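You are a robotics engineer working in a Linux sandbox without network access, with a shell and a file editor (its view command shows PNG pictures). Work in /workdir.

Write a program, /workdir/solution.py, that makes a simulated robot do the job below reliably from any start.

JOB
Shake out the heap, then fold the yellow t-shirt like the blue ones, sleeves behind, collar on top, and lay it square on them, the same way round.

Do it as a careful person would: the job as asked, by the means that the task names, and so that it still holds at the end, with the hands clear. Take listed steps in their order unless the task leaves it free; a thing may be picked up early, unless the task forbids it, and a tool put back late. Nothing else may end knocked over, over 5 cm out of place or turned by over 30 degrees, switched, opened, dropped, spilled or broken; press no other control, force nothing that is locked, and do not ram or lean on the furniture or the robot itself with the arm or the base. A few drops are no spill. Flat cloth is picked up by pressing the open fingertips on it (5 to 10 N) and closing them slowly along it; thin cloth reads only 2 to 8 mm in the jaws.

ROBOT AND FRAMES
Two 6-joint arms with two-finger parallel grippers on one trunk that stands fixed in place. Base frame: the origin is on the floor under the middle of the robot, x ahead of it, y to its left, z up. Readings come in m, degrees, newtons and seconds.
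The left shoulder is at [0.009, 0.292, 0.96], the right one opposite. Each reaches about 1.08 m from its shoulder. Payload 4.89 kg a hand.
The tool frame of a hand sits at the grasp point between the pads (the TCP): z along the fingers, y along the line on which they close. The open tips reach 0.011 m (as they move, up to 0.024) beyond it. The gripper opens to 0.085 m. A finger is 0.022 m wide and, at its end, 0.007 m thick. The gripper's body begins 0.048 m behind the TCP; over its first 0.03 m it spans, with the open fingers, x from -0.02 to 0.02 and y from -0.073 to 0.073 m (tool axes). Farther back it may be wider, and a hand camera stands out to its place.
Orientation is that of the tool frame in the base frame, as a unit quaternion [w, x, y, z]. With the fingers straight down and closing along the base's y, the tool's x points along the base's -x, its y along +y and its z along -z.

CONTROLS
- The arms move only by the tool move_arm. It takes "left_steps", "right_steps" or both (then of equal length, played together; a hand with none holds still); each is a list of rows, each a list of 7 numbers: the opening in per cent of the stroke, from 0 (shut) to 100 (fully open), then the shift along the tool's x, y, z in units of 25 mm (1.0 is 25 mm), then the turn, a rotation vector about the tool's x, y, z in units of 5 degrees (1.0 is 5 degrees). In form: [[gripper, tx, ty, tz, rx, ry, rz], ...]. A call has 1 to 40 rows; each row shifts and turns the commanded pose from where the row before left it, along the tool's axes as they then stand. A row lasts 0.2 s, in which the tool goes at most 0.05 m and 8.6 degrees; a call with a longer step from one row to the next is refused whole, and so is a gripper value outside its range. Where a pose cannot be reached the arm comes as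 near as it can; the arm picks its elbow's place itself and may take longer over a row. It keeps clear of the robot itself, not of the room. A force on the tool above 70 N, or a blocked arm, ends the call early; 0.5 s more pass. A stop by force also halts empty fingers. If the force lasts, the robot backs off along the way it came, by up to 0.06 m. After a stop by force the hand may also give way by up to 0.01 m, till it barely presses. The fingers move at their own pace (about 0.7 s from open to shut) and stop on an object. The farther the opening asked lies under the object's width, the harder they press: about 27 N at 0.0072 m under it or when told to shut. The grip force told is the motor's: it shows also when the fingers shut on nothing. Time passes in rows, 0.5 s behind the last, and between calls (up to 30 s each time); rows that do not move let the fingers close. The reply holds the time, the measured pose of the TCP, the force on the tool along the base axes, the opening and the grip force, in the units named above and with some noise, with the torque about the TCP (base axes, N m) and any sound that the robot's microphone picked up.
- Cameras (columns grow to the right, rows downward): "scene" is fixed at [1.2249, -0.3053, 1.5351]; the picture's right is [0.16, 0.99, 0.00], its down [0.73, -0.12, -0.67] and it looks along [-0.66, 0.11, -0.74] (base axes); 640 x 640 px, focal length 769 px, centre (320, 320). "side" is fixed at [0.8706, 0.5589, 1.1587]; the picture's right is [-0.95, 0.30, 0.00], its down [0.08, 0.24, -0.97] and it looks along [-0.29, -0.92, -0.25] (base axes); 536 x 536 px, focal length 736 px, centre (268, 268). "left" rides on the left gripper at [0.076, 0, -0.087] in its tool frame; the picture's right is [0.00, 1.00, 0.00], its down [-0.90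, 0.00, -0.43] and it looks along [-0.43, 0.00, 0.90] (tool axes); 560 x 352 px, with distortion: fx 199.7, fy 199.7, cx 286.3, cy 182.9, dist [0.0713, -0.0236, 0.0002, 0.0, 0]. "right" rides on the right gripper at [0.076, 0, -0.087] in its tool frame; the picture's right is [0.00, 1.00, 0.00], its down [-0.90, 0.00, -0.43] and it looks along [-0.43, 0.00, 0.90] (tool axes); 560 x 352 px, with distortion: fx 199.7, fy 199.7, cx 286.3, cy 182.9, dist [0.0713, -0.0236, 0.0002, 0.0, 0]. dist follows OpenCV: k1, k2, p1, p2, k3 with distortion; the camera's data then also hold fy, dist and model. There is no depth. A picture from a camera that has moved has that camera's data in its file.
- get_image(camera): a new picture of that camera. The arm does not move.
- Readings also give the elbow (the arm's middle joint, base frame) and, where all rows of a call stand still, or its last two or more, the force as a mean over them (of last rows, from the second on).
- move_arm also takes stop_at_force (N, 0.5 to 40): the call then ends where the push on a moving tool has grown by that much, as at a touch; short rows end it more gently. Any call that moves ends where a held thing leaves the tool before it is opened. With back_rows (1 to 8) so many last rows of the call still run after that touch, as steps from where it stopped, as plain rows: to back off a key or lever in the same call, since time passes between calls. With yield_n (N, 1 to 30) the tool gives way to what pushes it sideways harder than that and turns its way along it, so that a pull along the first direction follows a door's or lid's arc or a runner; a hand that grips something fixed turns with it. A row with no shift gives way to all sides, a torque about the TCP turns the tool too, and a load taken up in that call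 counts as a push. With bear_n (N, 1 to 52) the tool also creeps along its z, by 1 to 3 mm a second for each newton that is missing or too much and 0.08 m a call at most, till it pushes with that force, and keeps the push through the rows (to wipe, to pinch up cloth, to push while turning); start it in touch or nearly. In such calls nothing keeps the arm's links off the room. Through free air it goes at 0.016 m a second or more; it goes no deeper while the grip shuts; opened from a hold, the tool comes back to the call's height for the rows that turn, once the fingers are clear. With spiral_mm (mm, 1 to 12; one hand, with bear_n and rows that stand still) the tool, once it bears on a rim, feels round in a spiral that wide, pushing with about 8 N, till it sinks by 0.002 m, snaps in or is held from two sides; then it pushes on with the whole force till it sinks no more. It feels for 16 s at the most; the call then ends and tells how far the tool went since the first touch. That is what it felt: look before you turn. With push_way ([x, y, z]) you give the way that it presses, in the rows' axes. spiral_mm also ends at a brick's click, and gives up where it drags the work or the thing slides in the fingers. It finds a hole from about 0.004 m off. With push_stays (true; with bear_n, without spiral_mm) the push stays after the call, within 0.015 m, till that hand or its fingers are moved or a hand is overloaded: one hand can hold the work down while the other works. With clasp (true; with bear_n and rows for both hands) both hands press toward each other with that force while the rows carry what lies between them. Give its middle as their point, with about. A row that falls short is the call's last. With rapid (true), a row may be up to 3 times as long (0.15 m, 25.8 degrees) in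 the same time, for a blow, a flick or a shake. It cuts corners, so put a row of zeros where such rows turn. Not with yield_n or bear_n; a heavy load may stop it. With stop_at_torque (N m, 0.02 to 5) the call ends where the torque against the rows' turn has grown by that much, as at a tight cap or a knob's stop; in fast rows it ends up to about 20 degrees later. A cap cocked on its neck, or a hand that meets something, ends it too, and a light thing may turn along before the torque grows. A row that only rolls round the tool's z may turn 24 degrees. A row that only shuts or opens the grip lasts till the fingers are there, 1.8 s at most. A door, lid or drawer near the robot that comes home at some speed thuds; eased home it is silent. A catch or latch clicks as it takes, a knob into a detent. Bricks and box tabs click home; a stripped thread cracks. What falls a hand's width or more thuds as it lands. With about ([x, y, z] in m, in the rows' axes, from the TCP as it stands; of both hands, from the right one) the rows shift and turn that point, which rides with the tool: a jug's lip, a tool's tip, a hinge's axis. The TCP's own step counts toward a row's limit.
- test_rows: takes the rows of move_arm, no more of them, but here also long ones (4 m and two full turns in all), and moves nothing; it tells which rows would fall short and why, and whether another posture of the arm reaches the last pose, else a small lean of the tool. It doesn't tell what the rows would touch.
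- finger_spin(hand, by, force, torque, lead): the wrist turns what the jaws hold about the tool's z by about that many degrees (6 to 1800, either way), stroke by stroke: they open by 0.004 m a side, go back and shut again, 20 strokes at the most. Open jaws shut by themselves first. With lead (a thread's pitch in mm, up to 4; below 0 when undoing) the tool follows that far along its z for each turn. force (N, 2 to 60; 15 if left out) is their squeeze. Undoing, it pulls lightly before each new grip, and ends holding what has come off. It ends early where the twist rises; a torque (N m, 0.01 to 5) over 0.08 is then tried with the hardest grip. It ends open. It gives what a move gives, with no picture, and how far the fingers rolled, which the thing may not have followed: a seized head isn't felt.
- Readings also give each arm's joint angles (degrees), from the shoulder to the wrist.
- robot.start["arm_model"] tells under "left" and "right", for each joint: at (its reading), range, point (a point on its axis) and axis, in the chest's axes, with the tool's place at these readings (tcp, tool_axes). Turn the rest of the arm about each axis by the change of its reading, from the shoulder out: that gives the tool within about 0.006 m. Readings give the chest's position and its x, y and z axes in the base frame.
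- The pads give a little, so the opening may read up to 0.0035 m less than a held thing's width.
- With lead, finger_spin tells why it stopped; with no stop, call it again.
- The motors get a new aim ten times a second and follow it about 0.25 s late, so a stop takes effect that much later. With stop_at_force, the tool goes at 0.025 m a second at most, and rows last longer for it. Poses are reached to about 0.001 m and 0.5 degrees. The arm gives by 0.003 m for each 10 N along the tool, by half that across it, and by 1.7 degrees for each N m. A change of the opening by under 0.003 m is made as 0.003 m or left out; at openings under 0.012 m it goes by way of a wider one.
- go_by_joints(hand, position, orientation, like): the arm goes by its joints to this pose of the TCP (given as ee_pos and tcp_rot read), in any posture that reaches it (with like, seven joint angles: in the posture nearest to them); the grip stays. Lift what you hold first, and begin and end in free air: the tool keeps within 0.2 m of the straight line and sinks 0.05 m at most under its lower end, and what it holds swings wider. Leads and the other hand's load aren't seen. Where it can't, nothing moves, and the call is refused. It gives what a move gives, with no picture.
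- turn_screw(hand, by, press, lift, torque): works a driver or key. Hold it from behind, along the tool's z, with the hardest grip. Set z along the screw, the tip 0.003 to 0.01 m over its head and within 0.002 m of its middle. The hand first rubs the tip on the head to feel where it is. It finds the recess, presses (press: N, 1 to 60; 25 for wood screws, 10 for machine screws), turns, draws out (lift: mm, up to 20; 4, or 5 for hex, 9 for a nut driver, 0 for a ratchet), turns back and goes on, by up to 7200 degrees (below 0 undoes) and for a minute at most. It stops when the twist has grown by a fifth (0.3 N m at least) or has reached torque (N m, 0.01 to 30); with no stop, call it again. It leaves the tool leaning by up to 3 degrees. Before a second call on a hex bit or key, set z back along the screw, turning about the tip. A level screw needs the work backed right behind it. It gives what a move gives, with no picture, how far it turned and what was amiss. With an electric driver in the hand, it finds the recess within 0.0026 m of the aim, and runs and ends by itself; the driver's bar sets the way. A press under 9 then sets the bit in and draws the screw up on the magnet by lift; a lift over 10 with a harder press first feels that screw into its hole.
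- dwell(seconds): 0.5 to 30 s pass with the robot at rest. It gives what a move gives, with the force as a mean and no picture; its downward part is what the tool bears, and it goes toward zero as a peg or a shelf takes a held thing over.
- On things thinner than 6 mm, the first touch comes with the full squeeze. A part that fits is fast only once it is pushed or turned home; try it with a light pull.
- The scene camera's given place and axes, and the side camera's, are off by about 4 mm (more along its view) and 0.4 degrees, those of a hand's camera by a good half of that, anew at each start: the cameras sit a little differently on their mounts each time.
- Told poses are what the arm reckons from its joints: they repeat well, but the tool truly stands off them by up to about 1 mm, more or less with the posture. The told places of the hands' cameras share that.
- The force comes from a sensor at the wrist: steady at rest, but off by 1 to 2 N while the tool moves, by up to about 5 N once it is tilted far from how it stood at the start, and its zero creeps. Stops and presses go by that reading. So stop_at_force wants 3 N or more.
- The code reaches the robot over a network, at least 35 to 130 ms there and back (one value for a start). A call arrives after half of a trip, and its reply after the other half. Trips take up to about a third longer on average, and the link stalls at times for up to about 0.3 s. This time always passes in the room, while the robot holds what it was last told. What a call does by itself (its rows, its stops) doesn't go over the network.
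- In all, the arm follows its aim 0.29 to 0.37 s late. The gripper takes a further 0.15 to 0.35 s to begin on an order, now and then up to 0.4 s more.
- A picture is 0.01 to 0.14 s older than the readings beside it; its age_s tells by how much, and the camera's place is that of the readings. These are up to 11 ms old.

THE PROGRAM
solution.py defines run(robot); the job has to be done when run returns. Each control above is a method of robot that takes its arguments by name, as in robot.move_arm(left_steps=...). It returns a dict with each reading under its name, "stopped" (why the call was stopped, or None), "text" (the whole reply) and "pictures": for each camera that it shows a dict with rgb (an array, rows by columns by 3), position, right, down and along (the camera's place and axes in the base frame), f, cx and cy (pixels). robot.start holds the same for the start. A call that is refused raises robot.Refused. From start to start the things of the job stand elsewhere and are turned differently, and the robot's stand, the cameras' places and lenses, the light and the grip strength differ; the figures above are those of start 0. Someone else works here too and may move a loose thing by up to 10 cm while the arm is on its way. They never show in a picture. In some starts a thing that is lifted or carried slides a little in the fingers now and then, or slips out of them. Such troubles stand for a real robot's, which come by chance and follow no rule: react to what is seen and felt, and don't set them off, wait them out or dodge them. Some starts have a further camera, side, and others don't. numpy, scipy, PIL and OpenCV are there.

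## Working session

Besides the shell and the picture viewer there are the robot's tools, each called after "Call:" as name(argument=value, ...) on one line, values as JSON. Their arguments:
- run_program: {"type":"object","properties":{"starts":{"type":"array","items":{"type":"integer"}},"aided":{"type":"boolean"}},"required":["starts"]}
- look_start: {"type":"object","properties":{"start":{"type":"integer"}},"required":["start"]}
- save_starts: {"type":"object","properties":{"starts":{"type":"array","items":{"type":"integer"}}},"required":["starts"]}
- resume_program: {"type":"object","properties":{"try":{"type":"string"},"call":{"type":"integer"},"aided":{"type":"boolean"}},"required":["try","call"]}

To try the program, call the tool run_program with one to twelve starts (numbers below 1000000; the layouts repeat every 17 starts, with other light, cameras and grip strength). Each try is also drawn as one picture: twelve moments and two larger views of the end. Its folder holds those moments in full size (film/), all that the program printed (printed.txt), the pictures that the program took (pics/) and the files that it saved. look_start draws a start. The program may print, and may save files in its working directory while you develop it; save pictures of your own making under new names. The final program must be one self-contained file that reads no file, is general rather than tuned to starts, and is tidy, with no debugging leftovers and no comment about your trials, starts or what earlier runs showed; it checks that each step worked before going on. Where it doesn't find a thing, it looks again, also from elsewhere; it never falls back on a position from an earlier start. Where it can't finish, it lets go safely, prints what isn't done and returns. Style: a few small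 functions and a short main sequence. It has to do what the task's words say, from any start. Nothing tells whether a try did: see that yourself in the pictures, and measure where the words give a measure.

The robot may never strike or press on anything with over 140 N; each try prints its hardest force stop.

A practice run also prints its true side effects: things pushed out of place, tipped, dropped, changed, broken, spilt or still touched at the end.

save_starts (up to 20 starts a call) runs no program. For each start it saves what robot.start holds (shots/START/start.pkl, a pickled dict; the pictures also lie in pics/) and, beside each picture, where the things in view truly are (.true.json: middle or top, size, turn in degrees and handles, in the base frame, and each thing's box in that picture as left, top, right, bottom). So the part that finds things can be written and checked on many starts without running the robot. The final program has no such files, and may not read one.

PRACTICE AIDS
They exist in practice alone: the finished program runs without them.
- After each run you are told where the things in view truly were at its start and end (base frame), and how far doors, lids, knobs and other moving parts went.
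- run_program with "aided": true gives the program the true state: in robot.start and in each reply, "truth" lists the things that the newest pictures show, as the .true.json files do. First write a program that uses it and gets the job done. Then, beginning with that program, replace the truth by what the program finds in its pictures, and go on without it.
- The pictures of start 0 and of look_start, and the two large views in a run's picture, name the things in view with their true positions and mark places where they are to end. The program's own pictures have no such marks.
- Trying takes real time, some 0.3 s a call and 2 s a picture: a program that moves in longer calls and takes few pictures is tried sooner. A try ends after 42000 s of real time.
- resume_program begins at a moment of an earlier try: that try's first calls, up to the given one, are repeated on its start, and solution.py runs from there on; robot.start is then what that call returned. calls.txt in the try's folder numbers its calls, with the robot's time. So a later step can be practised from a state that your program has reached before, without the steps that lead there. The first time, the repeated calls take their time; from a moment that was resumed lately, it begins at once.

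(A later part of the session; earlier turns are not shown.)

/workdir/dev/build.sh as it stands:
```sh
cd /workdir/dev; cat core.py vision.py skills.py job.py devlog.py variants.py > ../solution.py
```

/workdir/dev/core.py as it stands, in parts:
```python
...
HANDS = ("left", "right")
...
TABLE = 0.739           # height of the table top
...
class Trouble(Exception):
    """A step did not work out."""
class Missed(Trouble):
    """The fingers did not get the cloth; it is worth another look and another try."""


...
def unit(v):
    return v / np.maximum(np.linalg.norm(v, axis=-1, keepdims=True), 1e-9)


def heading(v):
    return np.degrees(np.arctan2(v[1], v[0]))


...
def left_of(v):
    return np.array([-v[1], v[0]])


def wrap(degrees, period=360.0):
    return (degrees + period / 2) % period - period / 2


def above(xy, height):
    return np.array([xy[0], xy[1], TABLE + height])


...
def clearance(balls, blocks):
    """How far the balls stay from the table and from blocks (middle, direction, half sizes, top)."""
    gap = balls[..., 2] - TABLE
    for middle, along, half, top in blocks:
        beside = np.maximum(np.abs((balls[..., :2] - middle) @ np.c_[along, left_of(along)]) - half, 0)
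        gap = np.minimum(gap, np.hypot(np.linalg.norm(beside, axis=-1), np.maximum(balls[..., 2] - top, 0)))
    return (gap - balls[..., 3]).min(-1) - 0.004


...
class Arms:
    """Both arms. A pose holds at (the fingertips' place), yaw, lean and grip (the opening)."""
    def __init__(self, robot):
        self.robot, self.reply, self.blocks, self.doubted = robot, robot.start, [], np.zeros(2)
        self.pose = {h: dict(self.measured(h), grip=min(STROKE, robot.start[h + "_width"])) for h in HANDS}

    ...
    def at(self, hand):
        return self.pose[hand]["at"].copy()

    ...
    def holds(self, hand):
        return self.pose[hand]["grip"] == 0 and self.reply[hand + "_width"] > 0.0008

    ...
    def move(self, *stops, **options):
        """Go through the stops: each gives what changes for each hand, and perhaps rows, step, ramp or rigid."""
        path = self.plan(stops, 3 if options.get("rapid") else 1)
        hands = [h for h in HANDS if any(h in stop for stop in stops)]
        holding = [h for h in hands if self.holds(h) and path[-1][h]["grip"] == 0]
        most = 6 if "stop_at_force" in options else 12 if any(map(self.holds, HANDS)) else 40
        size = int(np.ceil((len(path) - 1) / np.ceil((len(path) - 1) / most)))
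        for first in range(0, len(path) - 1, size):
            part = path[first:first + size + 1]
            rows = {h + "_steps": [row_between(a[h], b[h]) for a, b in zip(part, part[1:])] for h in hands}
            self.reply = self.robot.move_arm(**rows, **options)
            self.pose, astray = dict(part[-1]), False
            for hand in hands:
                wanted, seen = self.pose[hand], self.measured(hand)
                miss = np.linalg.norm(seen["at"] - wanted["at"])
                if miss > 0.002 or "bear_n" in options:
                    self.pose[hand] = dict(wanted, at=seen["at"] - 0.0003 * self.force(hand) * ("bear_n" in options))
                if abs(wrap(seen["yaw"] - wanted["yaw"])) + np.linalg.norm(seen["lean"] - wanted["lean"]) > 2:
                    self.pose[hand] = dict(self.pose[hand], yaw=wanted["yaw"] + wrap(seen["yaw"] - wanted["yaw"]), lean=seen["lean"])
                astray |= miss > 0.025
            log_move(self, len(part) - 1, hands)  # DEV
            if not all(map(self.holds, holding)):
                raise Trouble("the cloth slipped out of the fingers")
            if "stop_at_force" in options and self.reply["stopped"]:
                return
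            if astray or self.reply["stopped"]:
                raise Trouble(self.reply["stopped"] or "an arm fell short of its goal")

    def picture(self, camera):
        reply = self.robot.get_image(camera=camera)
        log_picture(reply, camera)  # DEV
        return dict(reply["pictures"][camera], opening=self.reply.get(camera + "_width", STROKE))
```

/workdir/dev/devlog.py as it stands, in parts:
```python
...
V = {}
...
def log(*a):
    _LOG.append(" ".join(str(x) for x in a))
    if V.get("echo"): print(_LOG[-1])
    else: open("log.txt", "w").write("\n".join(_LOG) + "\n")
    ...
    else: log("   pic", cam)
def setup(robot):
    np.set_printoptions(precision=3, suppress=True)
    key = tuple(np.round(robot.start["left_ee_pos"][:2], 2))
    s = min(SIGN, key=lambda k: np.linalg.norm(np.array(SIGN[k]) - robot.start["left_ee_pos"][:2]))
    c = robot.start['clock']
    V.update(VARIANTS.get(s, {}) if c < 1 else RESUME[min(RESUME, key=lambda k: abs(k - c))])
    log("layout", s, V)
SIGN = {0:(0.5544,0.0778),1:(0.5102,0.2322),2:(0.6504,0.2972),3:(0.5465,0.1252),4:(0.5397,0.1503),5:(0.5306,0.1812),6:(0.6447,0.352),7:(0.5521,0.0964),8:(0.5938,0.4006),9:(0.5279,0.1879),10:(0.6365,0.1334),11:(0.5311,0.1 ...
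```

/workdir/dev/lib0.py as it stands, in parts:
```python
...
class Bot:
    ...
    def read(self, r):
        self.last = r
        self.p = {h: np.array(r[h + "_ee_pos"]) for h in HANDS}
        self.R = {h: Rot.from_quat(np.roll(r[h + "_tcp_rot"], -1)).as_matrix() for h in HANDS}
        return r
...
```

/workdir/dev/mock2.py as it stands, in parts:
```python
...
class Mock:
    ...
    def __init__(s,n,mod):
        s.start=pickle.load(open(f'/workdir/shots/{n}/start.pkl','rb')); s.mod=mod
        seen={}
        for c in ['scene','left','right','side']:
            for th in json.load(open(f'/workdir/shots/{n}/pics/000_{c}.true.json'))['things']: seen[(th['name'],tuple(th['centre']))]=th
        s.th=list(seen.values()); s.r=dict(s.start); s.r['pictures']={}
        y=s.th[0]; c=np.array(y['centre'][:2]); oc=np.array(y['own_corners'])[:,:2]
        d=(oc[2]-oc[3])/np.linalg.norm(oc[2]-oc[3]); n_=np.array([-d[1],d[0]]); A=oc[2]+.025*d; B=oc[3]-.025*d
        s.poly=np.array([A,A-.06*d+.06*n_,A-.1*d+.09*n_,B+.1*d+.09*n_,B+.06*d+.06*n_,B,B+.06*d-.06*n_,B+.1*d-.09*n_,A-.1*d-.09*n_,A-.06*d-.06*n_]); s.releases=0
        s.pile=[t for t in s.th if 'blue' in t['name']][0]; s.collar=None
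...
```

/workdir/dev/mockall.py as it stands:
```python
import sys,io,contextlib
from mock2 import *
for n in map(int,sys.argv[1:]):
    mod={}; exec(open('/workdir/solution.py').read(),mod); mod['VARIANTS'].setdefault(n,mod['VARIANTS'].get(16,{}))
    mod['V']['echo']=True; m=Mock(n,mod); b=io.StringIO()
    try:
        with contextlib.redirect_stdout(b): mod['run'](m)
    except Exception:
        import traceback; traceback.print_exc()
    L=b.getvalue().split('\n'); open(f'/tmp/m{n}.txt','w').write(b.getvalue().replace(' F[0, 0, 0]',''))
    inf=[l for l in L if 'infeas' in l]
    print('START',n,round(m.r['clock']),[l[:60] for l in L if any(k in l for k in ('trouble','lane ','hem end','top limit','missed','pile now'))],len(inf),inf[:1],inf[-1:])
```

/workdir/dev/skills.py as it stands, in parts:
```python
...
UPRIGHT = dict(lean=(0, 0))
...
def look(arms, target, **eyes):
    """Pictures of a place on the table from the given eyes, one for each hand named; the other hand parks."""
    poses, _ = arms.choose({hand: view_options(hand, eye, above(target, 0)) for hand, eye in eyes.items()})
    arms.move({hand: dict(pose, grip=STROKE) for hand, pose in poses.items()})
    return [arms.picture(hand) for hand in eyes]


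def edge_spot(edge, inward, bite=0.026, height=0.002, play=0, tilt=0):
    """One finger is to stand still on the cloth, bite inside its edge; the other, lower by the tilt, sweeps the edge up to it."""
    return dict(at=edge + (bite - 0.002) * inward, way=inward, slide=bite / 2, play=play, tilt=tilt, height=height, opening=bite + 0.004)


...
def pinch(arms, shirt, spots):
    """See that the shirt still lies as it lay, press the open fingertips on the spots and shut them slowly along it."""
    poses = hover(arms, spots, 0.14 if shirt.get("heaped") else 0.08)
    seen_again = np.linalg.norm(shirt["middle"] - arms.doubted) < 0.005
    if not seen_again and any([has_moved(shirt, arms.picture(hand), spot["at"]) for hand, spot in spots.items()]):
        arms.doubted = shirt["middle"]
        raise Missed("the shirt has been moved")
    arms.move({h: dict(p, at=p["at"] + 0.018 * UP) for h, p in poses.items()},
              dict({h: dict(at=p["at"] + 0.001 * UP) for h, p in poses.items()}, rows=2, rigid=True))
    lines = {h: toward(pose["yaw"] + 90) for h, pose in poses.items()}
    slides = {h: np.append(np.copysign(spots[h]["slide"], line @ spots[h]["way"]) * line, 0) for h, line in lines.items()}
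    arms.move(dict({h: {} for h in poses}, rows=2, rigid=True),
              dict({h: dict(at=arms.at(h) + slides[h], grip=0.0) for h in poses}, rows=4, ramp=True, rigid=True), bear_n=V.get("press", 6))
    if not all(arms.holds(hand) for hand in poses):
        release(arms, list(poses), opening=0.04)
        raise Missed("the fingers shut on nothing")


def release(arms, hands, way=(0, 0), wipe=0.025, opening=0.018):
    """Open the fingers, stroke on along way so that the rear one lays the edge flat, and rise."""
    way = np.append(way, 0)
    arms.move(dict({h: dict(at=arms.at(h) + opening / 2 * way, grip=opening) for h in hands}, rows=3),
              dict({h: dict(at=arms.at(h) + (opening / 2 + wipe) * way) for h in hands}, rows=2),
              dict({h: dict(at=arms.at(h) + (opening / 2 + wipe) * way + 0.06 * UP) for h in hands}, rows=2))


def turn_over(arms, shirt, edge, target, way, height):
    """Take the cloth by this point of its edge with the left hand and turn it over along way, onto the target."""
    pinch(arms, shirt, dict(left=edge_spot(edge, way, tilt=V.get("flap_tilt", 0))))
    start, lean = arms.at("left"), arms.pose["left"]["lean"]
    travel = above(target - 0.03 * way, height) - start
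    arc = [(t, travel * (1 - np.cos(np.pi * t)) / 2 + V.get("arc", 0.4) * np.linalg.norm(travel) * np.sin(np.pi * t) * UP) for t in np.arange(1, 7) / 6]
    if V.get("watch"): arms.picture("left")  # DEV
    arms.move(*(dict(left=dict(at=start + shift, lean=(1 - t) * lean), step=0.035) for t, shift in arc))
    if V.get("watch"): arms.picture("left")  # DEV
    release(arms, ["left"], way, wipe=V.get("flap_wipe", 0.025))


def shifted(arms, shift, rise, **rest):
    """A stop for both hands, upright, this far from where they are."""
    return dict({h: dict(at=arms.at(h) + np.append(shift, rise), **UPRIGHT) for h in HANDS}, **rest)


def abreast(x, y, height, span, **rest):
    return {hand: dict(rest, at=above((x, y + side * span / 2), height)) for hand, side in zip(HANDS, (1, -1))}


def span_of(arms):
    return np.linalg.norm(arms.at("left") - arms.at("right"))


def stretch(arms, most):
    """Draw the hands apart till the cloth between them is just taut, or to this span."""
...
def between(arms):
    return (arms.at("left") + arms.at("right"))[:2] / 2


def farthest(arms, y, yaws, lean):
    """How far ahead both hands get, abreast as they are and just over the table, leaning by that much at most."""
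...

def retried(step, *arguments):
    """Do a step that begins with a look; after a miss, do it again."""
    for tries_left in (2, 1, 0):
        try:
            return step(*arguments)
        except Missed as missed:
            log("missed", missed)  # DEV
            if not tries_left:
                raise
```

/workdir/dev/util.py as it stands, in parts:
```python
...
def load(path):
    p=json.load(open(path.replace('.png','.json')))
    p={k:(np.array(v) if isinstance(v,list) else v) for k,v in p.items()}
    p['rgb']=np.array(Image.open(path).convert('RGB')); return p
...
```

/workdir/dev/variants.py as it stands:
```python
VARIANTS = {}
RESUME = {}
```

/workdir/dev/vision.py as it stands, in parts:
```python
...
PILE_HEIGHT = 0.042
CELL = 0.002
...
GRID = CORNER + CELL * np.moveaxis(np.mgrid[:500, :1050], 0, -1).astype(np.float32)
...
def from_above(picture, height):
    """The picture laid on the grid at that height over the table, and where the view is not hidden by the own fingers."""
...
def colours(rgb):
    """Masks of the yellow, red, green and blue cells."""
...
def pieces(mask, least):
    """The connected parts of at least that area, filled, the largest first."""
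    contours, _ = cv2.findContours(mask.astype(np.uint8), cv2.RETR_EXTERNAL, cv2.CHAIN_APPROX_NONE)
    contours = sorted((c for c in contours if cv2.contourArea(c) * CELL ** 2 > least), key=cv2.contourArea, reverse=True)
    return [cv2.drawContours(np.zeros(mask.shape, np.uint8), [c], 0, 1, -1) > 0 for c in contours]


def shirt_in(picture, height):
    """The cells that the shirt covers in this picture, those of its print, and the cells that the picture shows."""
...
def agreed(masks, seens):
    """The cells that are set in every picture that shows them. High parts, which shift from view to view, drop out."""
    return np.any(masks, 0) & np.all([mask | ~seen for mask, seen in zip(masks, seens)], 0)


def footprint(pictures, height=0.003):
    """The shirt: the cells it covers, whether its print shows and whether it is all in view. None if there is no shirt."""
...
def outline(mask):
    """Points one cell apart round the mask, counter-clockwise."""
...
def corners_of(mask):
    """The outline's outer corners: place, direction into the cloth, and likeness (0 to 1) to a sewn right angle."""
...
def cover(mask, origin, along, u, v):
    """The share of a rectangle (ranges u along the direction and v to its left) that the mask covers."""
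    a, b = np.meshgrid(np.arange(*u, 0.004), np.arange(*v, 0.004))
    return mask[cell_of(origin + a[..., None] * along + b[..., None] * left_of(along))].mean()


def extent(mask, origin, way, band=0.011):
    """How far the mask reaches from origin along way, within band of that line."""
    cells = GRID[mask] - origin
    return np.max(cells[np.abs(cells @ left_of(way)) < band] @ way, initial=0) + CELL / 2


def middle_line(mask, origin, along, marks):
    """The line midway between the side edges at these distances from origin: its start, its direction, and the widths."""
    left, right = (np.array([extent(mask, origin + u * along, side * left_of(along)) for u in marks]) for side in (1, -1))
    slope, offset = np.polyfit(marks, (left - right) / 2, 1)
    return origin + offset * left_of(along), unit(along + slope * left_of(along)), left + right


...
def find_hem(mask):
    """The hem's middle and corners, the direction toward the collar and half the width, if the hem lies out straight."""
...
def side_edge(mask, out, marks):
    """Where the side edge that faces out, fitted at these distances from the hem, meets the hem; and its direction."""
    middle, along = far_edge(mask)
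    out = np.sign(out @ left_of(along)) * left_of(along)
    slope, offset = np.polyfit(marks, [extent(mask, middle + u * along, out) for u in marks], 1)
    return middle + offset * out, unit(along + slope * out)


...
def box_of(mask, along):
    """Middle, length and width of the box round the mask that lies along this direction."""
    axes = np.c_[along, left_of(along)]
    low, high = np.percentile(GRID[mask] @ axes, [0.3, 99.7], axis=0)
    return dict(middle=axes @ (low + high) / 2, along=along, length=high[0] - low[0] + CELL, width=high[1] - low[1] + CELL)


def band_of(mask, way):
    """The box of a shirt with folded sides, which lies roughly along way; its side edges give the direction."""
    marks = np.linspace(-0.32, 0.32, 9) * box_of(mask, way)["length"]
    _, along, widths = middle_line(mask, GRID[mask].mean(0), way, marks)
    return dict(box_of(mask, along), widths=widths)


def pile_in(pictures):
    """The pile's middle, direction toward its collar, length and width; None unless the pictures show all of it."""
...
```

```bash
cd /workdir/dev; cat > job.py <<'EOF'


# ---------------------------------------------------------------- the job

AHEAD = np.array([1.0, 0.0])
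CUFF_SPAN = 0.39                                    # a little less than the shirt measures between the held cuffs
HEM_MARK, SLEEVE_MARK, TOP_MARK = 0.018, 0.3, 0.38  # distances from the hem at which the sides are taken
NEAREST = 0.34                                      # nearer than this, both hands abreast meet the robot
ROLL = 0.055                                        # height at which the collar is drawn over the shirt
DRAWN_BY_LIFT = ((0.01, 0.036, 0.069, 0.11, 0.16), (0.04, 0.1, 0.15, 0.2, 0.25))  # how far the hem follows the lifted collar


def survey(arms):
    """The pile, and where the shirt lies. Tells the arms of the wall behind the table."""
    pictures = look(arms, (0.6, -0.05), left=above((0.55, 0.3), 0.58), right=above((0.55, -0.15), 0.58))
    shirt = footprint(pictures, 0.02) or footprint(look(arms, (0.55, 0.6), left=above((0.55, 0.6), 0.58)), 0.02)
    if not shirt:
        raise Trouble("the yellow shirt is not to be seen")
    wall = max(0.87, GRID[shirt["mask"]][:, 0].max() + 0.015)
    arms.blocks["wall"] = (np.array([wall + 0.5, 0]), AHEAD, np.array([0.5, 2]), TABLE + 0.18)
    return find_pile(arms, bluest(pictures, np.array([0.55, 0.0]))), shirt["middle"]


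def find_pile(arms, place):
    """Look at the blue shirts from straight above, and tell the arms of them."""
    for height in (0.42, 0.42, 0.5, 0.58, 0.5):
        pictures = look(arms, place, right=above(place - (0.02, 0), height))
        pile = pile_in(pictures)
        if pile and np.linalg.norm(pile["middle"] - place) < 0.025:
            arms.blocks["pile"] = (pile["middle"], pile["along"], np.array([pile["length"], pile["width"]]) / 2, TABLE + PILE_HEIGHT + 0.016)
            log("pile", pile["middle"], pile["along"], pile["length"], pile["width"])  # DEV
            return pile
        place = bluest(pictures, place)
    raise Trouble("the blue shirts are not to be seen")


def see_shirt(arms, place, eye=0.56, height=0.003):
    """The whole shirt, seen from above."""
    for eye in (eye, 0.56, 0.62):
        hand = "left" if place[1] > -0.05 else "right"
        shirt = footprint(look(arms, place, **{hand: above(place - (0.08 * eye, 0), eye)}), height)
        if shirt and shirt["whole"]:
            return shirt
        place = shirt["middle"] - (0.03, 0) if shirt else place
    raise Trouble("the yellow shirt is not to be seen")


def lane_beside(pile):
    """The line to the left of the pile on which the spread shirt, sleeves near and hem far, has room."""
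    x, y = pile["outline"].T
    least = np.max(y + np.where(x < 0.52, 0.22, 0.172))
    return max(0.2, least, min(0.45, least + 0.04))


def corner_spot(corner):
    return dict(at=corner["at"] + 0.028 * corner["inward"], way=left_of(corner["inward"]), slide=0.005, play=80, tilt=0, height=0.003, opening=0.034)


def corners_to_lift(shirt, pile, heaped):
    """A left and a right corner off the pile: of a heap those farthest apart, else those on the side of the sleeves."""
    corners = [c for c in corners_of(shirt["mask"]) if beside(pile, corner_spot(c)["at"]) > 0.015] if shirt else []
    pairs = [(a, b) for a in corners for b in corners if a["at"][1] > b["at"][1] and np.linalg.norm(a["at"] - b["at"]) > 0.1]
    if not pairs:
        raise Trouble("no corners of the shirt are to be seen")

    def merit(pair):
        a, b = (corner["at"] for corner in pair)
        return np.linalg.norm(a - b) + 0.02 * sum(corner["likeness"] for corner in pair) - (0 if heaped else 0.6 * (a[0] + b[0]))

    return max(pairs, key=merit)


def shake_out(arms, place, pile, heaped):
    """Lift the shirt by two corners, spread it, shake it and trail it down toward the robot; gives its place."""
    shirt = footprint(look(arms, place, left=above(place + (-0.08, 0.13), 0.33), right=above(place + (-0.03, -0.15), 0.33))) if heaped \
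        else see_shirt(arms, place, height=0.008)
    pair, lane = corners_to_lift(shirt, pile, heaped), lane_beside(pile)
    log("corners", pair)  # DEV
    pinch(arms, dict(shirt, heaped=True), {hand: corner_spot(corner) for hand, corner in zip(HANDS, pair)})
    hang = abreast(0.6, lane, 0.44, min(CUFF_SPAN, span_of(arms) + 0.1 * heaped), **UPRIGHT)
    for hand, corner, other in zip(HANDS, pair, (-90, 90)):
        hang[hand]["yaw"] = np.clip(arms.pose[hand]["yaw"] + wrap(other - heading(corner["inward"])), -90, 110)
    arms.move({h: dict(at=arms.at(h) + (0.25 * (0.6 - arms.at(h)[0]), 0, 0.28)) for h in HANDS}, hang)
    span = stretch(arms, CUFF_SPAN)
    high, low = (dict(abreast(0.6, lane, height, span), rigid=True) for height in (0.44, 0.33))
    arms.move(low, low, high, high, low, low, high, high, rapid=True)
    arms.move(abreast(0.67, lane, 0.31, span, **UPRIGHT), abreast(0.365, lane, 0.025, span, **UPRIGHT))
    release(arms, HANDS, opening=0.045)
    return np.array([0.48, lane])


def lay_out(arms, shirt, hem, lane):
    """Lift the shirt by the corners of its hem till it hangs free and trail it out flat, away from the robot; gives its place."""
    ends = hem["corners"]
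    pinch(arms, shirt, {hand: dict(edge_spot(end + 0.015 * unit(other - end), hem["along"], play=50), yaw=-90)
                        for hand, end, other in zip(HANDS, ends, ends[::-1])})
    span = span_of(arms)
    yaws = {h: arms.pose[h]["yaw"] + wrap(90 - heading(ends[0] - ends[1])) for h in HANDS}
    limit = farthest(arms, lane, yaws, V.get("hem_lean", 51))
    end = min(0.755, limit - 0.01)
    log("hem end", end)  # DEV
    hang = {hand: dict(pose, yaw=yaws[hand]) for hand, pose in abreast(max(0.27, end - 0.44), lane, 0.47, span, **UPRIGHT).items()}
    arms.move(abreast(between(arms)[0] - 0.08, lane, 0.25, span, **UPRIGHT), hang)
    if V.pop("drop", 0): arms.move(dict(right=dict(grip=0.03), rows=3)); arms.move(dict(right=dict(grip=0.0), rows=3)); raise Missed("test drop")  # DEV
    arms.move(shifted(arms, (0, 0), -0.05, rows=2), abreast(end - 0.06, lane, 0.035, span, **UPRIGHT))
    arms.move(dict(abreast(end, lane, 0.009, span, **UPRIGHT), step=0.03))
    release(arms, HANDS, AHEAD, wipe=min(0.02, limit - end - 0.008))
    return np.array([end - 0.2, lane])


def lies_flat(shirt, hem):
    """Whether the shirt lies on its face with all of its body spread out."""
    mask, middle, along = shirt["mask"], hem["middle"], hem["along"]
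    log("flat", shirt["printed"], along, extent(mask, middle, along, 0.08), cover(mask, middle, along, (0.015, 0.36), (-0.135, 0.135)))  # DEV
    return not shirt["printed"] and along @ AHEAD < -0.9 and extent(mask, middle, along, 0.08) > 0.4 \
        and cover(mask, middle, along, (0.015, 0.36), (-0.135, 0.135)) > 0.98


def spread(arms, place, pile):
    """Shake the shirt out and lay it flat on its face beside the pile; gives its place and its width."""
    shaken = False
    for _ in range(8):
        shirt = see_shirt(arms, place)
        hem, place = shaken and find_hem(shirt["mask"]), shirt["middle"]
        log("area", shirt["mask"].sum() * CELL ** 2, "hem", bool(hem))  # DEV
        if hem and lies_flat(shirt, hem):
            return place, 2 * hem["half"]
        heaped = shirt["mask"].sum() * CELL ** 2 < 0.055
        try:
            place, shaken = lay_out(arms, shirt, hem, lane_beside(pile)) if hem else shake_out(arms, place, pile, heaped), True
        except Missed as missed:
            log("missed", missed)  # DEV
            let_go(arms)
    raise Trouble("the shirt would not lie flat")


def fold_in(arms, place, pile, side, mark, guide):
    """Turn in the left (1) or right (-1) edge at mark from the hem, if the shirt is wider there than the pile.

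    guide holds the side of a straight edge to measure from, how long it is, and how far it lies from the shirt's middle."""
    shirt = see_shirt(arms, place)
    corner, along = side_edge(shirt["mask"], guide["side"] * left_of(AHEAD), np.linspace(0.04, guide["length"], 7))
    hem, out = corner + guide["side"] * guide["half"] * left_of(along), -side * left_of(along)
    cells = GRID[shirt["mask"]] - hem
    root = hem + max(mark, cells[np.argmax(cells @ (out - along))] @ along + 0.02) * along
    reach, line = extent(shirt["mask"], root, out), pile["width"] / 2
    log("fold in", side, mark, "hem", hem, along, "beyond", round(reach - line, 4))  # DEV
    if reach < line + 0.013:
        return
    while beside(pile, root + reach * out) < 0.046 and reach > line + 0.05:
        reach -= CELL
    line -= V.get("hem_in", 0.004) if mark == HEM_MARK else V.get("top_in", 0.0)
    target = min(2 * line - reach, 0.4 * reach + 0.6 * line - 0.054)
    turn_over(arms, shirt, root + reach * out, hem + mark * along + target * out, -out, 0.013 if mark == HEM_MARK else 0.02)


def fold_sides(arms, place, pile, body):
    """Turn each sleeve onto the back, then the hem's corner on its side, then whatever still stands out."""
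    guide = dict(side=1, length=0.2, half=body / 2)
    for side in (-1, 1):
        for mark in (SLEEVE_MARK, HEM_MARK, TOP_MARK, SLEEVE_MARK, HEM_MARK):
            retried(fold_in, arms, place, pile, side, mark, guide)
            if side == 1:
                guide = dict(side=-1, length=0.34, half=pile["width"] / 2)


def end_spots(shirt, band, bite, aside, height):
    """Spots for the two hands on the near end of the band."""
    way = band["along"]
    middle, _, _ = middle_line(shirt["mask"], band["middle"] - (band["length"] / 2 - 0.04) * way, way, (0, 0.02, 0.04, 0.06))
    lines = [middle + side * aside * left_of(way) for side in (1, -1)]
    reach = [extent(shirt["mask"], line, -way) for line in lines]
    return {hand: dict(edge_spot(line - max(reach) * way, way, bite + np.ptp(reach), height, 40, 6), yaw=yaw)
            for hand, line, yaw in zip(HANDS, lines, (-90, 90))}


def hem_seen(arms, way):
    """The middle of the hem, which lies ahead of the hands."""
    masks, _, seens = zip(*(shirt_in(arms.picture(hand), 0.008) for hand in HANDS))
    u, v = ((GRID[agreed(masks, seens)] - between(arms)) @ np.c_[way, left_of(way)]).T
    u, v = (values[(np.abs(v) < 0.13) & (u < 0.3)] for values in (u, v))
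    ends = [np.max(u[side * v > 0.02], initial=0) for side in (1, -1)]
    log("hem seen from", between(arms), "ends", np.round(ends, 3))  # DEV
    if min(ends) < 0.04 or np.ptp(ends) > 0.06:
        raise Missed("the hem is not where it should be")
    v = v[u > min(ends) - 0.035]
    log("   sides", v.max(), v.min())  # DEV
    return between(arms) + np.mean(ends) * way + np.clip((v.max() + v.min()) / 2, -0.025, 0.025) * left_of(way)


def fold_top(arms, place):
    """Draw the hem within reach and roll the collar half over it, low so that the sleeves stay in; gives the packet's place."""
    shirt = see_shirt(arms, place)
    band = band_of(shirt["mask"], AHEAD)
    log("band", band)  # DEV
    if V.pop("again", 0): raise Trouble("test restart")  # DEV
    if band["length"] < 0.39 or np.abs(band["widths"] - 0.18).max() > 0.04:
        raise Trouble("the sides are not folded in evenly")
    way, hem = band["along"], band["middle"] + band["length"] / 2 * band["along"]
    pinch(arms, shirt, end_spots(shirt, band, 0.036, 0.07, 0.003))
    grips = {h: arms.at(h)[:2] - between(arms) for h in HANDS}

    def over(point, height):
        return dict({h: dict(at=above(point + grip, height), **UPRIGHT) for h, grip in grips.items()}, step=0.03)

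    limit = farthest(arms, hem[1], {h: arms.pose[h]["yaw"] for h in HANDS}, 51) - 0.035
    excess = max(0, hem[0] - limit + 0.01)
    pull = np.clip(between(arms)[0] - NEAREST, 0, excess)
    turn, slack, hem = between(arms) - pull * way, max(excess - pull, 0.04), hem - excess * way
    log("top limit", limit, "excess", excess, "pull", pull)  # DEV
    arms.move(over(turn, 0.04), over(turn, np.interp(excess - pull, *DRAWN_BY_LIFT)), over(turn, slack), over(turn + (slack - 0.01) * way, ROLL))
    for ahead, height in ((0.17, ROLL), (0.1, V.get("mid", 0.07))):
        arms.move(over(hem - ahead * way, height))
        hem = hem_seen(arms, way)
    end = hem - max(0, hem[0] - limit - 0.015) * way + V.get("over", 0.0) * way
    arms.move(over(end - 0.035 * way, 0.055), over(end, 0.012))
    release(arms, HANDS, way, wipe=0.02 - max(0, end[0] - limit), opening=0.022)
    return end - 0.07 * way


def stack(arms, place, pile):
    """Lift the packet by its fold and trail it onto the pile, from the pile's collar to its fold; gives the pile."""
    shirt = see_shirt(arms, place, 0.45, 0.012)
    band = band_of(shirt["mask"], AHEAD)
    log("packet", band, shirt["printed"])  # DEV
    if not shirt["printed"] or band["length"] > 0.28 or band["width"] > 0.24:
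        raise Trouble("the top is not folded over as it should be")
    way, length = band["along"], band["length"]
    pinch(arms, shirt, end_spots(shirt, band, 0.034, 0.064, 0.006))
    axes = np.c_[way, left_of(way)]
    held = {h: dict(at=(arms.at(h)[:2] - between(arms)) @ axes + (0, (between(arms) - band["middle"]) @ left_of(way)),
                    yaw=arms.pose[h]["yaw"] - heading(way)) for h in HANDS}

    def over_pile(ahead, height, **rest):
        axes = np.c_[pile["along"], left_of(pile["along"])]
        return dict({h: dict(at=above(pile["middle"] + axes @ (grip["at"] + (ahead, 0)), PILE_HEIGHT + height),
                             yaw=grip["yaw"] + heading(pile["along"]), **UPRIGHT) for h, grip in held.items()}, **rest)

    hang, end = length - 0.025, V.get("end_in", 0.037) - length / 2
    arms.move(shifted(arms, 0.08 * way, 0.14), shifted(arms, 0.1 * way, hang + 0.08), over_pile(length / 2 + 0.05, hang + 0.035))
    now = pile_in([arms.picture(hand) for hand in HANDS])
    log("pile now", now and (now["middle"] - pile["middle"], heading(now["along"]) - heading(pile["along"]), now["length"], now["width"]))  # DEV
    if now and np.linalg.norm(now["middle"] - pile["middle"]) > 0.025:
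        pile = dict(now, along=np.sign(now["along"] @ pile["along"]) * now["along"])
        arms.move(over_pile(length / 2 + 0.05, hang + 0.035))
    arms.move(over_pile(length / 2 + 0.05, hang - 0.015, step=0.03), over_pile(length / 2 - 0.04, hang - 0.025, step=0.03),
              over_pile(end + 0.03, 0.05, step=0.03), over_pile(end, 0.018, step=0.02))
    release(arms, HANDS, -pile["along"], wipe=0.015, opening=0.03)
    return pile


def report(arms, pile):
    """Look at the shirt on the pile and say whether it lies as it should."""
    shirt = footprint(look(arms, pile["middle"], right=above(pile["middle"] - (0.03, 0), 0.42)), PILE_HEIGHT + 0.016)
    if not shirt or not shirt["printed"]:
        raise Trouble("the shirt does not lie face up on the pile")
    box = box_of(shirt["mask"], pile["along"])
    shift = (box["middle"] - pile["middle"]) @ np.c_[pile["along"], left_of(pile["along"])]
    larger = np.array([box["length"] - pile["length"], box["width"] - pile["width"]])
    print("off", shift, "size", round(box["length"], 3), round(box["width"], 3), "fill", round(shirt["mask"].sum() * CELL ** 2 / box["length"] / box["width"], 3))  # DEV
    arms.picture("scene")  # DEV
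    edges, size = np.max(np.abs(shift) + np.abs(larger) / 2), np.abs(larger).max()
    print("Done:" if max(edges, size) <= 0.025 else "Not done neatly:",
          f"the shirt lies folded on the pile, its edges within {100 * edges:.1f} cm and its size within {100 * size:.1f} cm of the pile's.")


def do_job(arms, pile, place):
    place, body = spread(arms, place, pile)
    fold_sides(arms, place, pile, body)
    place = retried(fold_top, arms, place)
    report(arms, retried(stack, arms, place, find_pile(arms, pile["middle"])))


def run(robot):
    setup(robot)  # DEV
    arms, pile = Arms(robot), None
    for _ in range(3):
        try:
            pile, place = (pile, np.array([0.55, lane_beside(pile)])) if pile else survey(arms)
            return do_job(arms, pile, place)
        except (Trouble, robot.Refused) as trouble:
            print(f"A step failed: {trouble}.")
            log("trouble", trouble)  # DEV
            let_go(arms)
            if V.get("once", 1): return arms.picture("scene")  # DEV
    print("Not done: the yellow shirt does not lie folded on the blue ones.")
EOF
python3 - <<'EOF'
s=open('core.py').read()
s=s.replace("self.robot, self.reply, self.blocks, self.doubted = robot, robot.start, [], np.zeros(2)",
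"""self.robot, self.reply = robot, robot.start
        self.blocks = {}                # what stands on the table, by name
        self.picked = {}                # the pose in which each hand last took cloth
        self.doubted = np.zeros(2)      # where the shirt lay when it last seemed to have been moved""")
s=s.replace("for middle, along, half, top in blocks:","for middle, along, half, top in blocks.values():")
s=s.replace("beside = np.maximum(np.abs((balls","outside = np.maximum(np.abs((balls").replace("np.linalg.norm(beside, axis=-1)","np.linalg.norm(outside, axis=-1)")
s=s.replace('''        holding = [h for h in hands if self.holds(h) and path[-1][h]["grip"] == 0]
''','''        shut = [h for h in hands if self.pose[h]["grip"] == path[-1][h]["grip"] == 0]
        holding = shut if all(map(self.holds, shut)) else []
''')
s=s.replace('raise Trouble("the cloth slipped out of the fingers")','raise Missed("the cloth slipped out of the fingers")')
s=s.replace('"""The fingers did not get the cloth; it is worth another look and another try."""','"""The cloth was not caught, or not kept; it is worth another look and another try."""')
open('core.py','w').write(s)

s=open('vision.py').read()
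s+='''


def bluest(pictures, otherwise):
    """The middle of the largest blue patch in the pictures."""
    views = [from_above(picture, PILE_HEIGHT) for picture in pictures]
    blue = pieces(np.any([colours(rgb)["blue"] & seen for rgb, seen in views], 0), 0.008)
    return GRID[blue[0]].mean(0) if blue else otherwise


def beside(pile, point):
    """How far the point lies outside the pile's outline."""
    return -cv2.pointPolygonTest(pile["outline"].astype(np.float32), tuple(map(float, point)), True)
'''
open('vision.py','w').write(s)

s=open('skills.py').read()
s=s.replace('''    if not all(arms.holds(hand) for hand in poses):
        release(arms, list(poses), opening=0.04)
        raise Missed''','''    arms.picked.update(poses)
    if not all(arms.holds(hand) for hand in poses):
        release(arms, list(poses), opening=0.04)
        raise Missed''')
s=s.replace('''def turn_over(''','''def let_go(arms):
    """Put what is still held back where it was taken, open the fingers and raise them clear of the cloth."""
    shut = [h for h in HANDS if arms.pose[h]["grip"] == 0 and h in arms.picked]
    heights = {h: max(0.1, arms.at(h)[2] - TABLE) for h in HANDS}
    raised = {h: dict(at=above(arms.at(h), heights[h])) for h in HANDS}
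    back = [{h: dict(arms.picked[h], at=above(arms.picked[h]["at"], height or heights[h])) for h in shut} for height in (None, 0.015)]
    for step in (lambda: arms.move(raised, *back), lambda: shut and release(arms, shut, opening=0.04)):
        try:
            step()
        except (Trouble, arms.robot.Refused):
            pass


def turn_over(''')
s=s.replace('''edge_spot(edge, way, tilt=V.get("flap_tilt", 0))''','edge_spot(edge, way)')
s=s.replace('''V.get("arc", 0.4)''','0.4').replace('''    if V.get("watch"): arms.picture("left")  # DEV\n''','').replace(''', wipe=V.get("flap_wipe", 0.025))''',')')
s=s.replace('''def retried(step, *arguments):''','''def retried(step, arms, *arguments):''').replace("return step(*arguments)","return step(arms, *arguments)")
s=s.replace('''            if not tries_left:
                raise''','''            if not tries_left:
                raise
            let_go(arms)''')
open('skills.py','w').write(s)

import json
sign={}
for n in range(17):
    th={}
    for c in ['scene','left','right','side']:
        try:
            for t in json.load(open(f'/workdir/shots/{n}/pics/000_{c}.true.json'))['things']: th.setdefault(t['name'],t['centre'][:2])
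        except FileNotFoundError: pass
    sign[n]=[round(v,3) for k in ('small yellow t-shirt','folded blue t-shirt') for v in th[k]]
print(sign)
s=open('devlog.py').read()
s=s[:s.index('def setup')]+'''def setup(robot):
    np.set_printoptions(precision=3, suppress=True)
    th = {}
    for t in robot.start.get("truth", []): th.setdefault(t["name"], t["centre"][:2])
    key = [v for k in ("small yellow t-shirt", "folded blue t-shirt") for v in th.get(k, (0, 0))]
    s = min(SIGN, key=lambda k: np.linalg.norm(np.array(SIGN[k]) - key)) if th else -1
    c = robot.start['clock']
    V.update(VARIANTS.get(s, {}) if c < 1 else RESUME[min(RESUME, key=lambda k: abs(k - c))])
    log("layout", s, V, key, SIGN.get(s))
SIGN = '''+repr(sign)+'\n'
open('devlog.py','w').write(s)
EOF
sed -i 's/; mod\[.VARIANTS.\].setdefault.*$//' mockall.py; bash build.sh; python3 mockall.py 0 1 5 8 12 16 9
```

```text
{0: [0.868, -0.247, 0.585, -0.151], 1: [0.815, 0.093, 0.577, 0.184], 2: [0.677, -0.077, 0.432, 0.054], 3: [0.758, -0.036, 0.497, 0.073], 4: [0.762, -0.004, 0.469, -0.022], 5: [0.799, 0.076, 0.503, 0.166], 6: [0.821, 0.125, 0.511, 0.086], 7: [0.693, -0.268, 0.383, -0.181], 8: [0.743, 0.08, 0.526, 0.113], 9: [0.676, -0.035, 0.381, 0.062], 10: [0.816, -0.246, 0.478, -0.235], 11: [0.779, 0.046, 0.499, -0.011], 12: [0.717, 0.096, 0.518, 0.242], 13: [0.762, 0.063, 0.444, -0.026], 14: [0.742, 0.004, 0.469, 0.05], 15: [0.859, -0.206, 0.5, -0.195], 16: [0.824, 0.18, 0.56, 0.264]}
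START 0 160 ['hem end 0.755', 'top limit 0.765 excess 0.03000001525878903 pull 0.0300000152', 'pile now (array([-0.001,  0.001]), np.float64(-0.03379058837', 'trouble the shirt does not lie face up on the pile'] 0 [] []
START 1 159 ['hem end 0.755', 'top limit 0.6749999999999999 excess 0.11400003290176396 pull', 'pile now (array([-0.001, -0.   ]), np.float64(-0.12100887298', 'trouble the shirt does not lie face up on the pile'] 0 [] []
START 5 160 ['hem end 0.755', 'top limit 0.6649999999999999 excess 0.12400003290176397 pull', 'pile now (array([-0.001, -0.   ]), np.float64(-0.00248908996', 'trouble the shirt does not lie face up on the pile'] 0 [] []
START 8 159 ['hem end 0.755', 'top limit 0.725 excess 0.06600000715255737 pull 0.0410000108', 'pile now (array([-0.001,  0.   ]), np.float64(0.025794982910', 'trouble the shirt does not lie face up on the pile'] 0 [] []
START 12 164 ['hem end 0.71', 'top limit 0.5949999999999999 excess 0.14788221086516906 pull', 'pile now (array([-0.001, -0.   ]), np.float64(0.019811630249', 'trouble the shirt does not lie face up on the pile'] 0 [] []
START 16 116 ['hem end 0.6499999999999999', 'trouble the cloth lies out of reach'] 4 ["   infeasible 0.005 {'left': array([0.593, 0.707, 0.742]), 'right': array([0.593, 0.424, 0.746])}"] ["   infeasible 0.005 {'left': array([0.593, 0.707, 0.742]), 'right': array([0.593, 0.424, 0.746])}"]
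START 9 160 ['hem end 0.755', 'top limit 0.755 excess 0.03591531193912056 pull 0.0359153119', 'pile now (array([-0.001, -0.   ]), np.float64(-0.18418312072', 'trouble the shirt does not lie face up on the pile'] 4 ["   infeasible 0.0051 {'left': array([0.589, 0.503, 0.746]), 'right': array([0.589, 0.384, 0.747])}"] ["   infeasible 0.0051 {'left': array([0.589, 0.503, 0.746]), 'right': array([0.589, 0.384, 0.747])}"]
```

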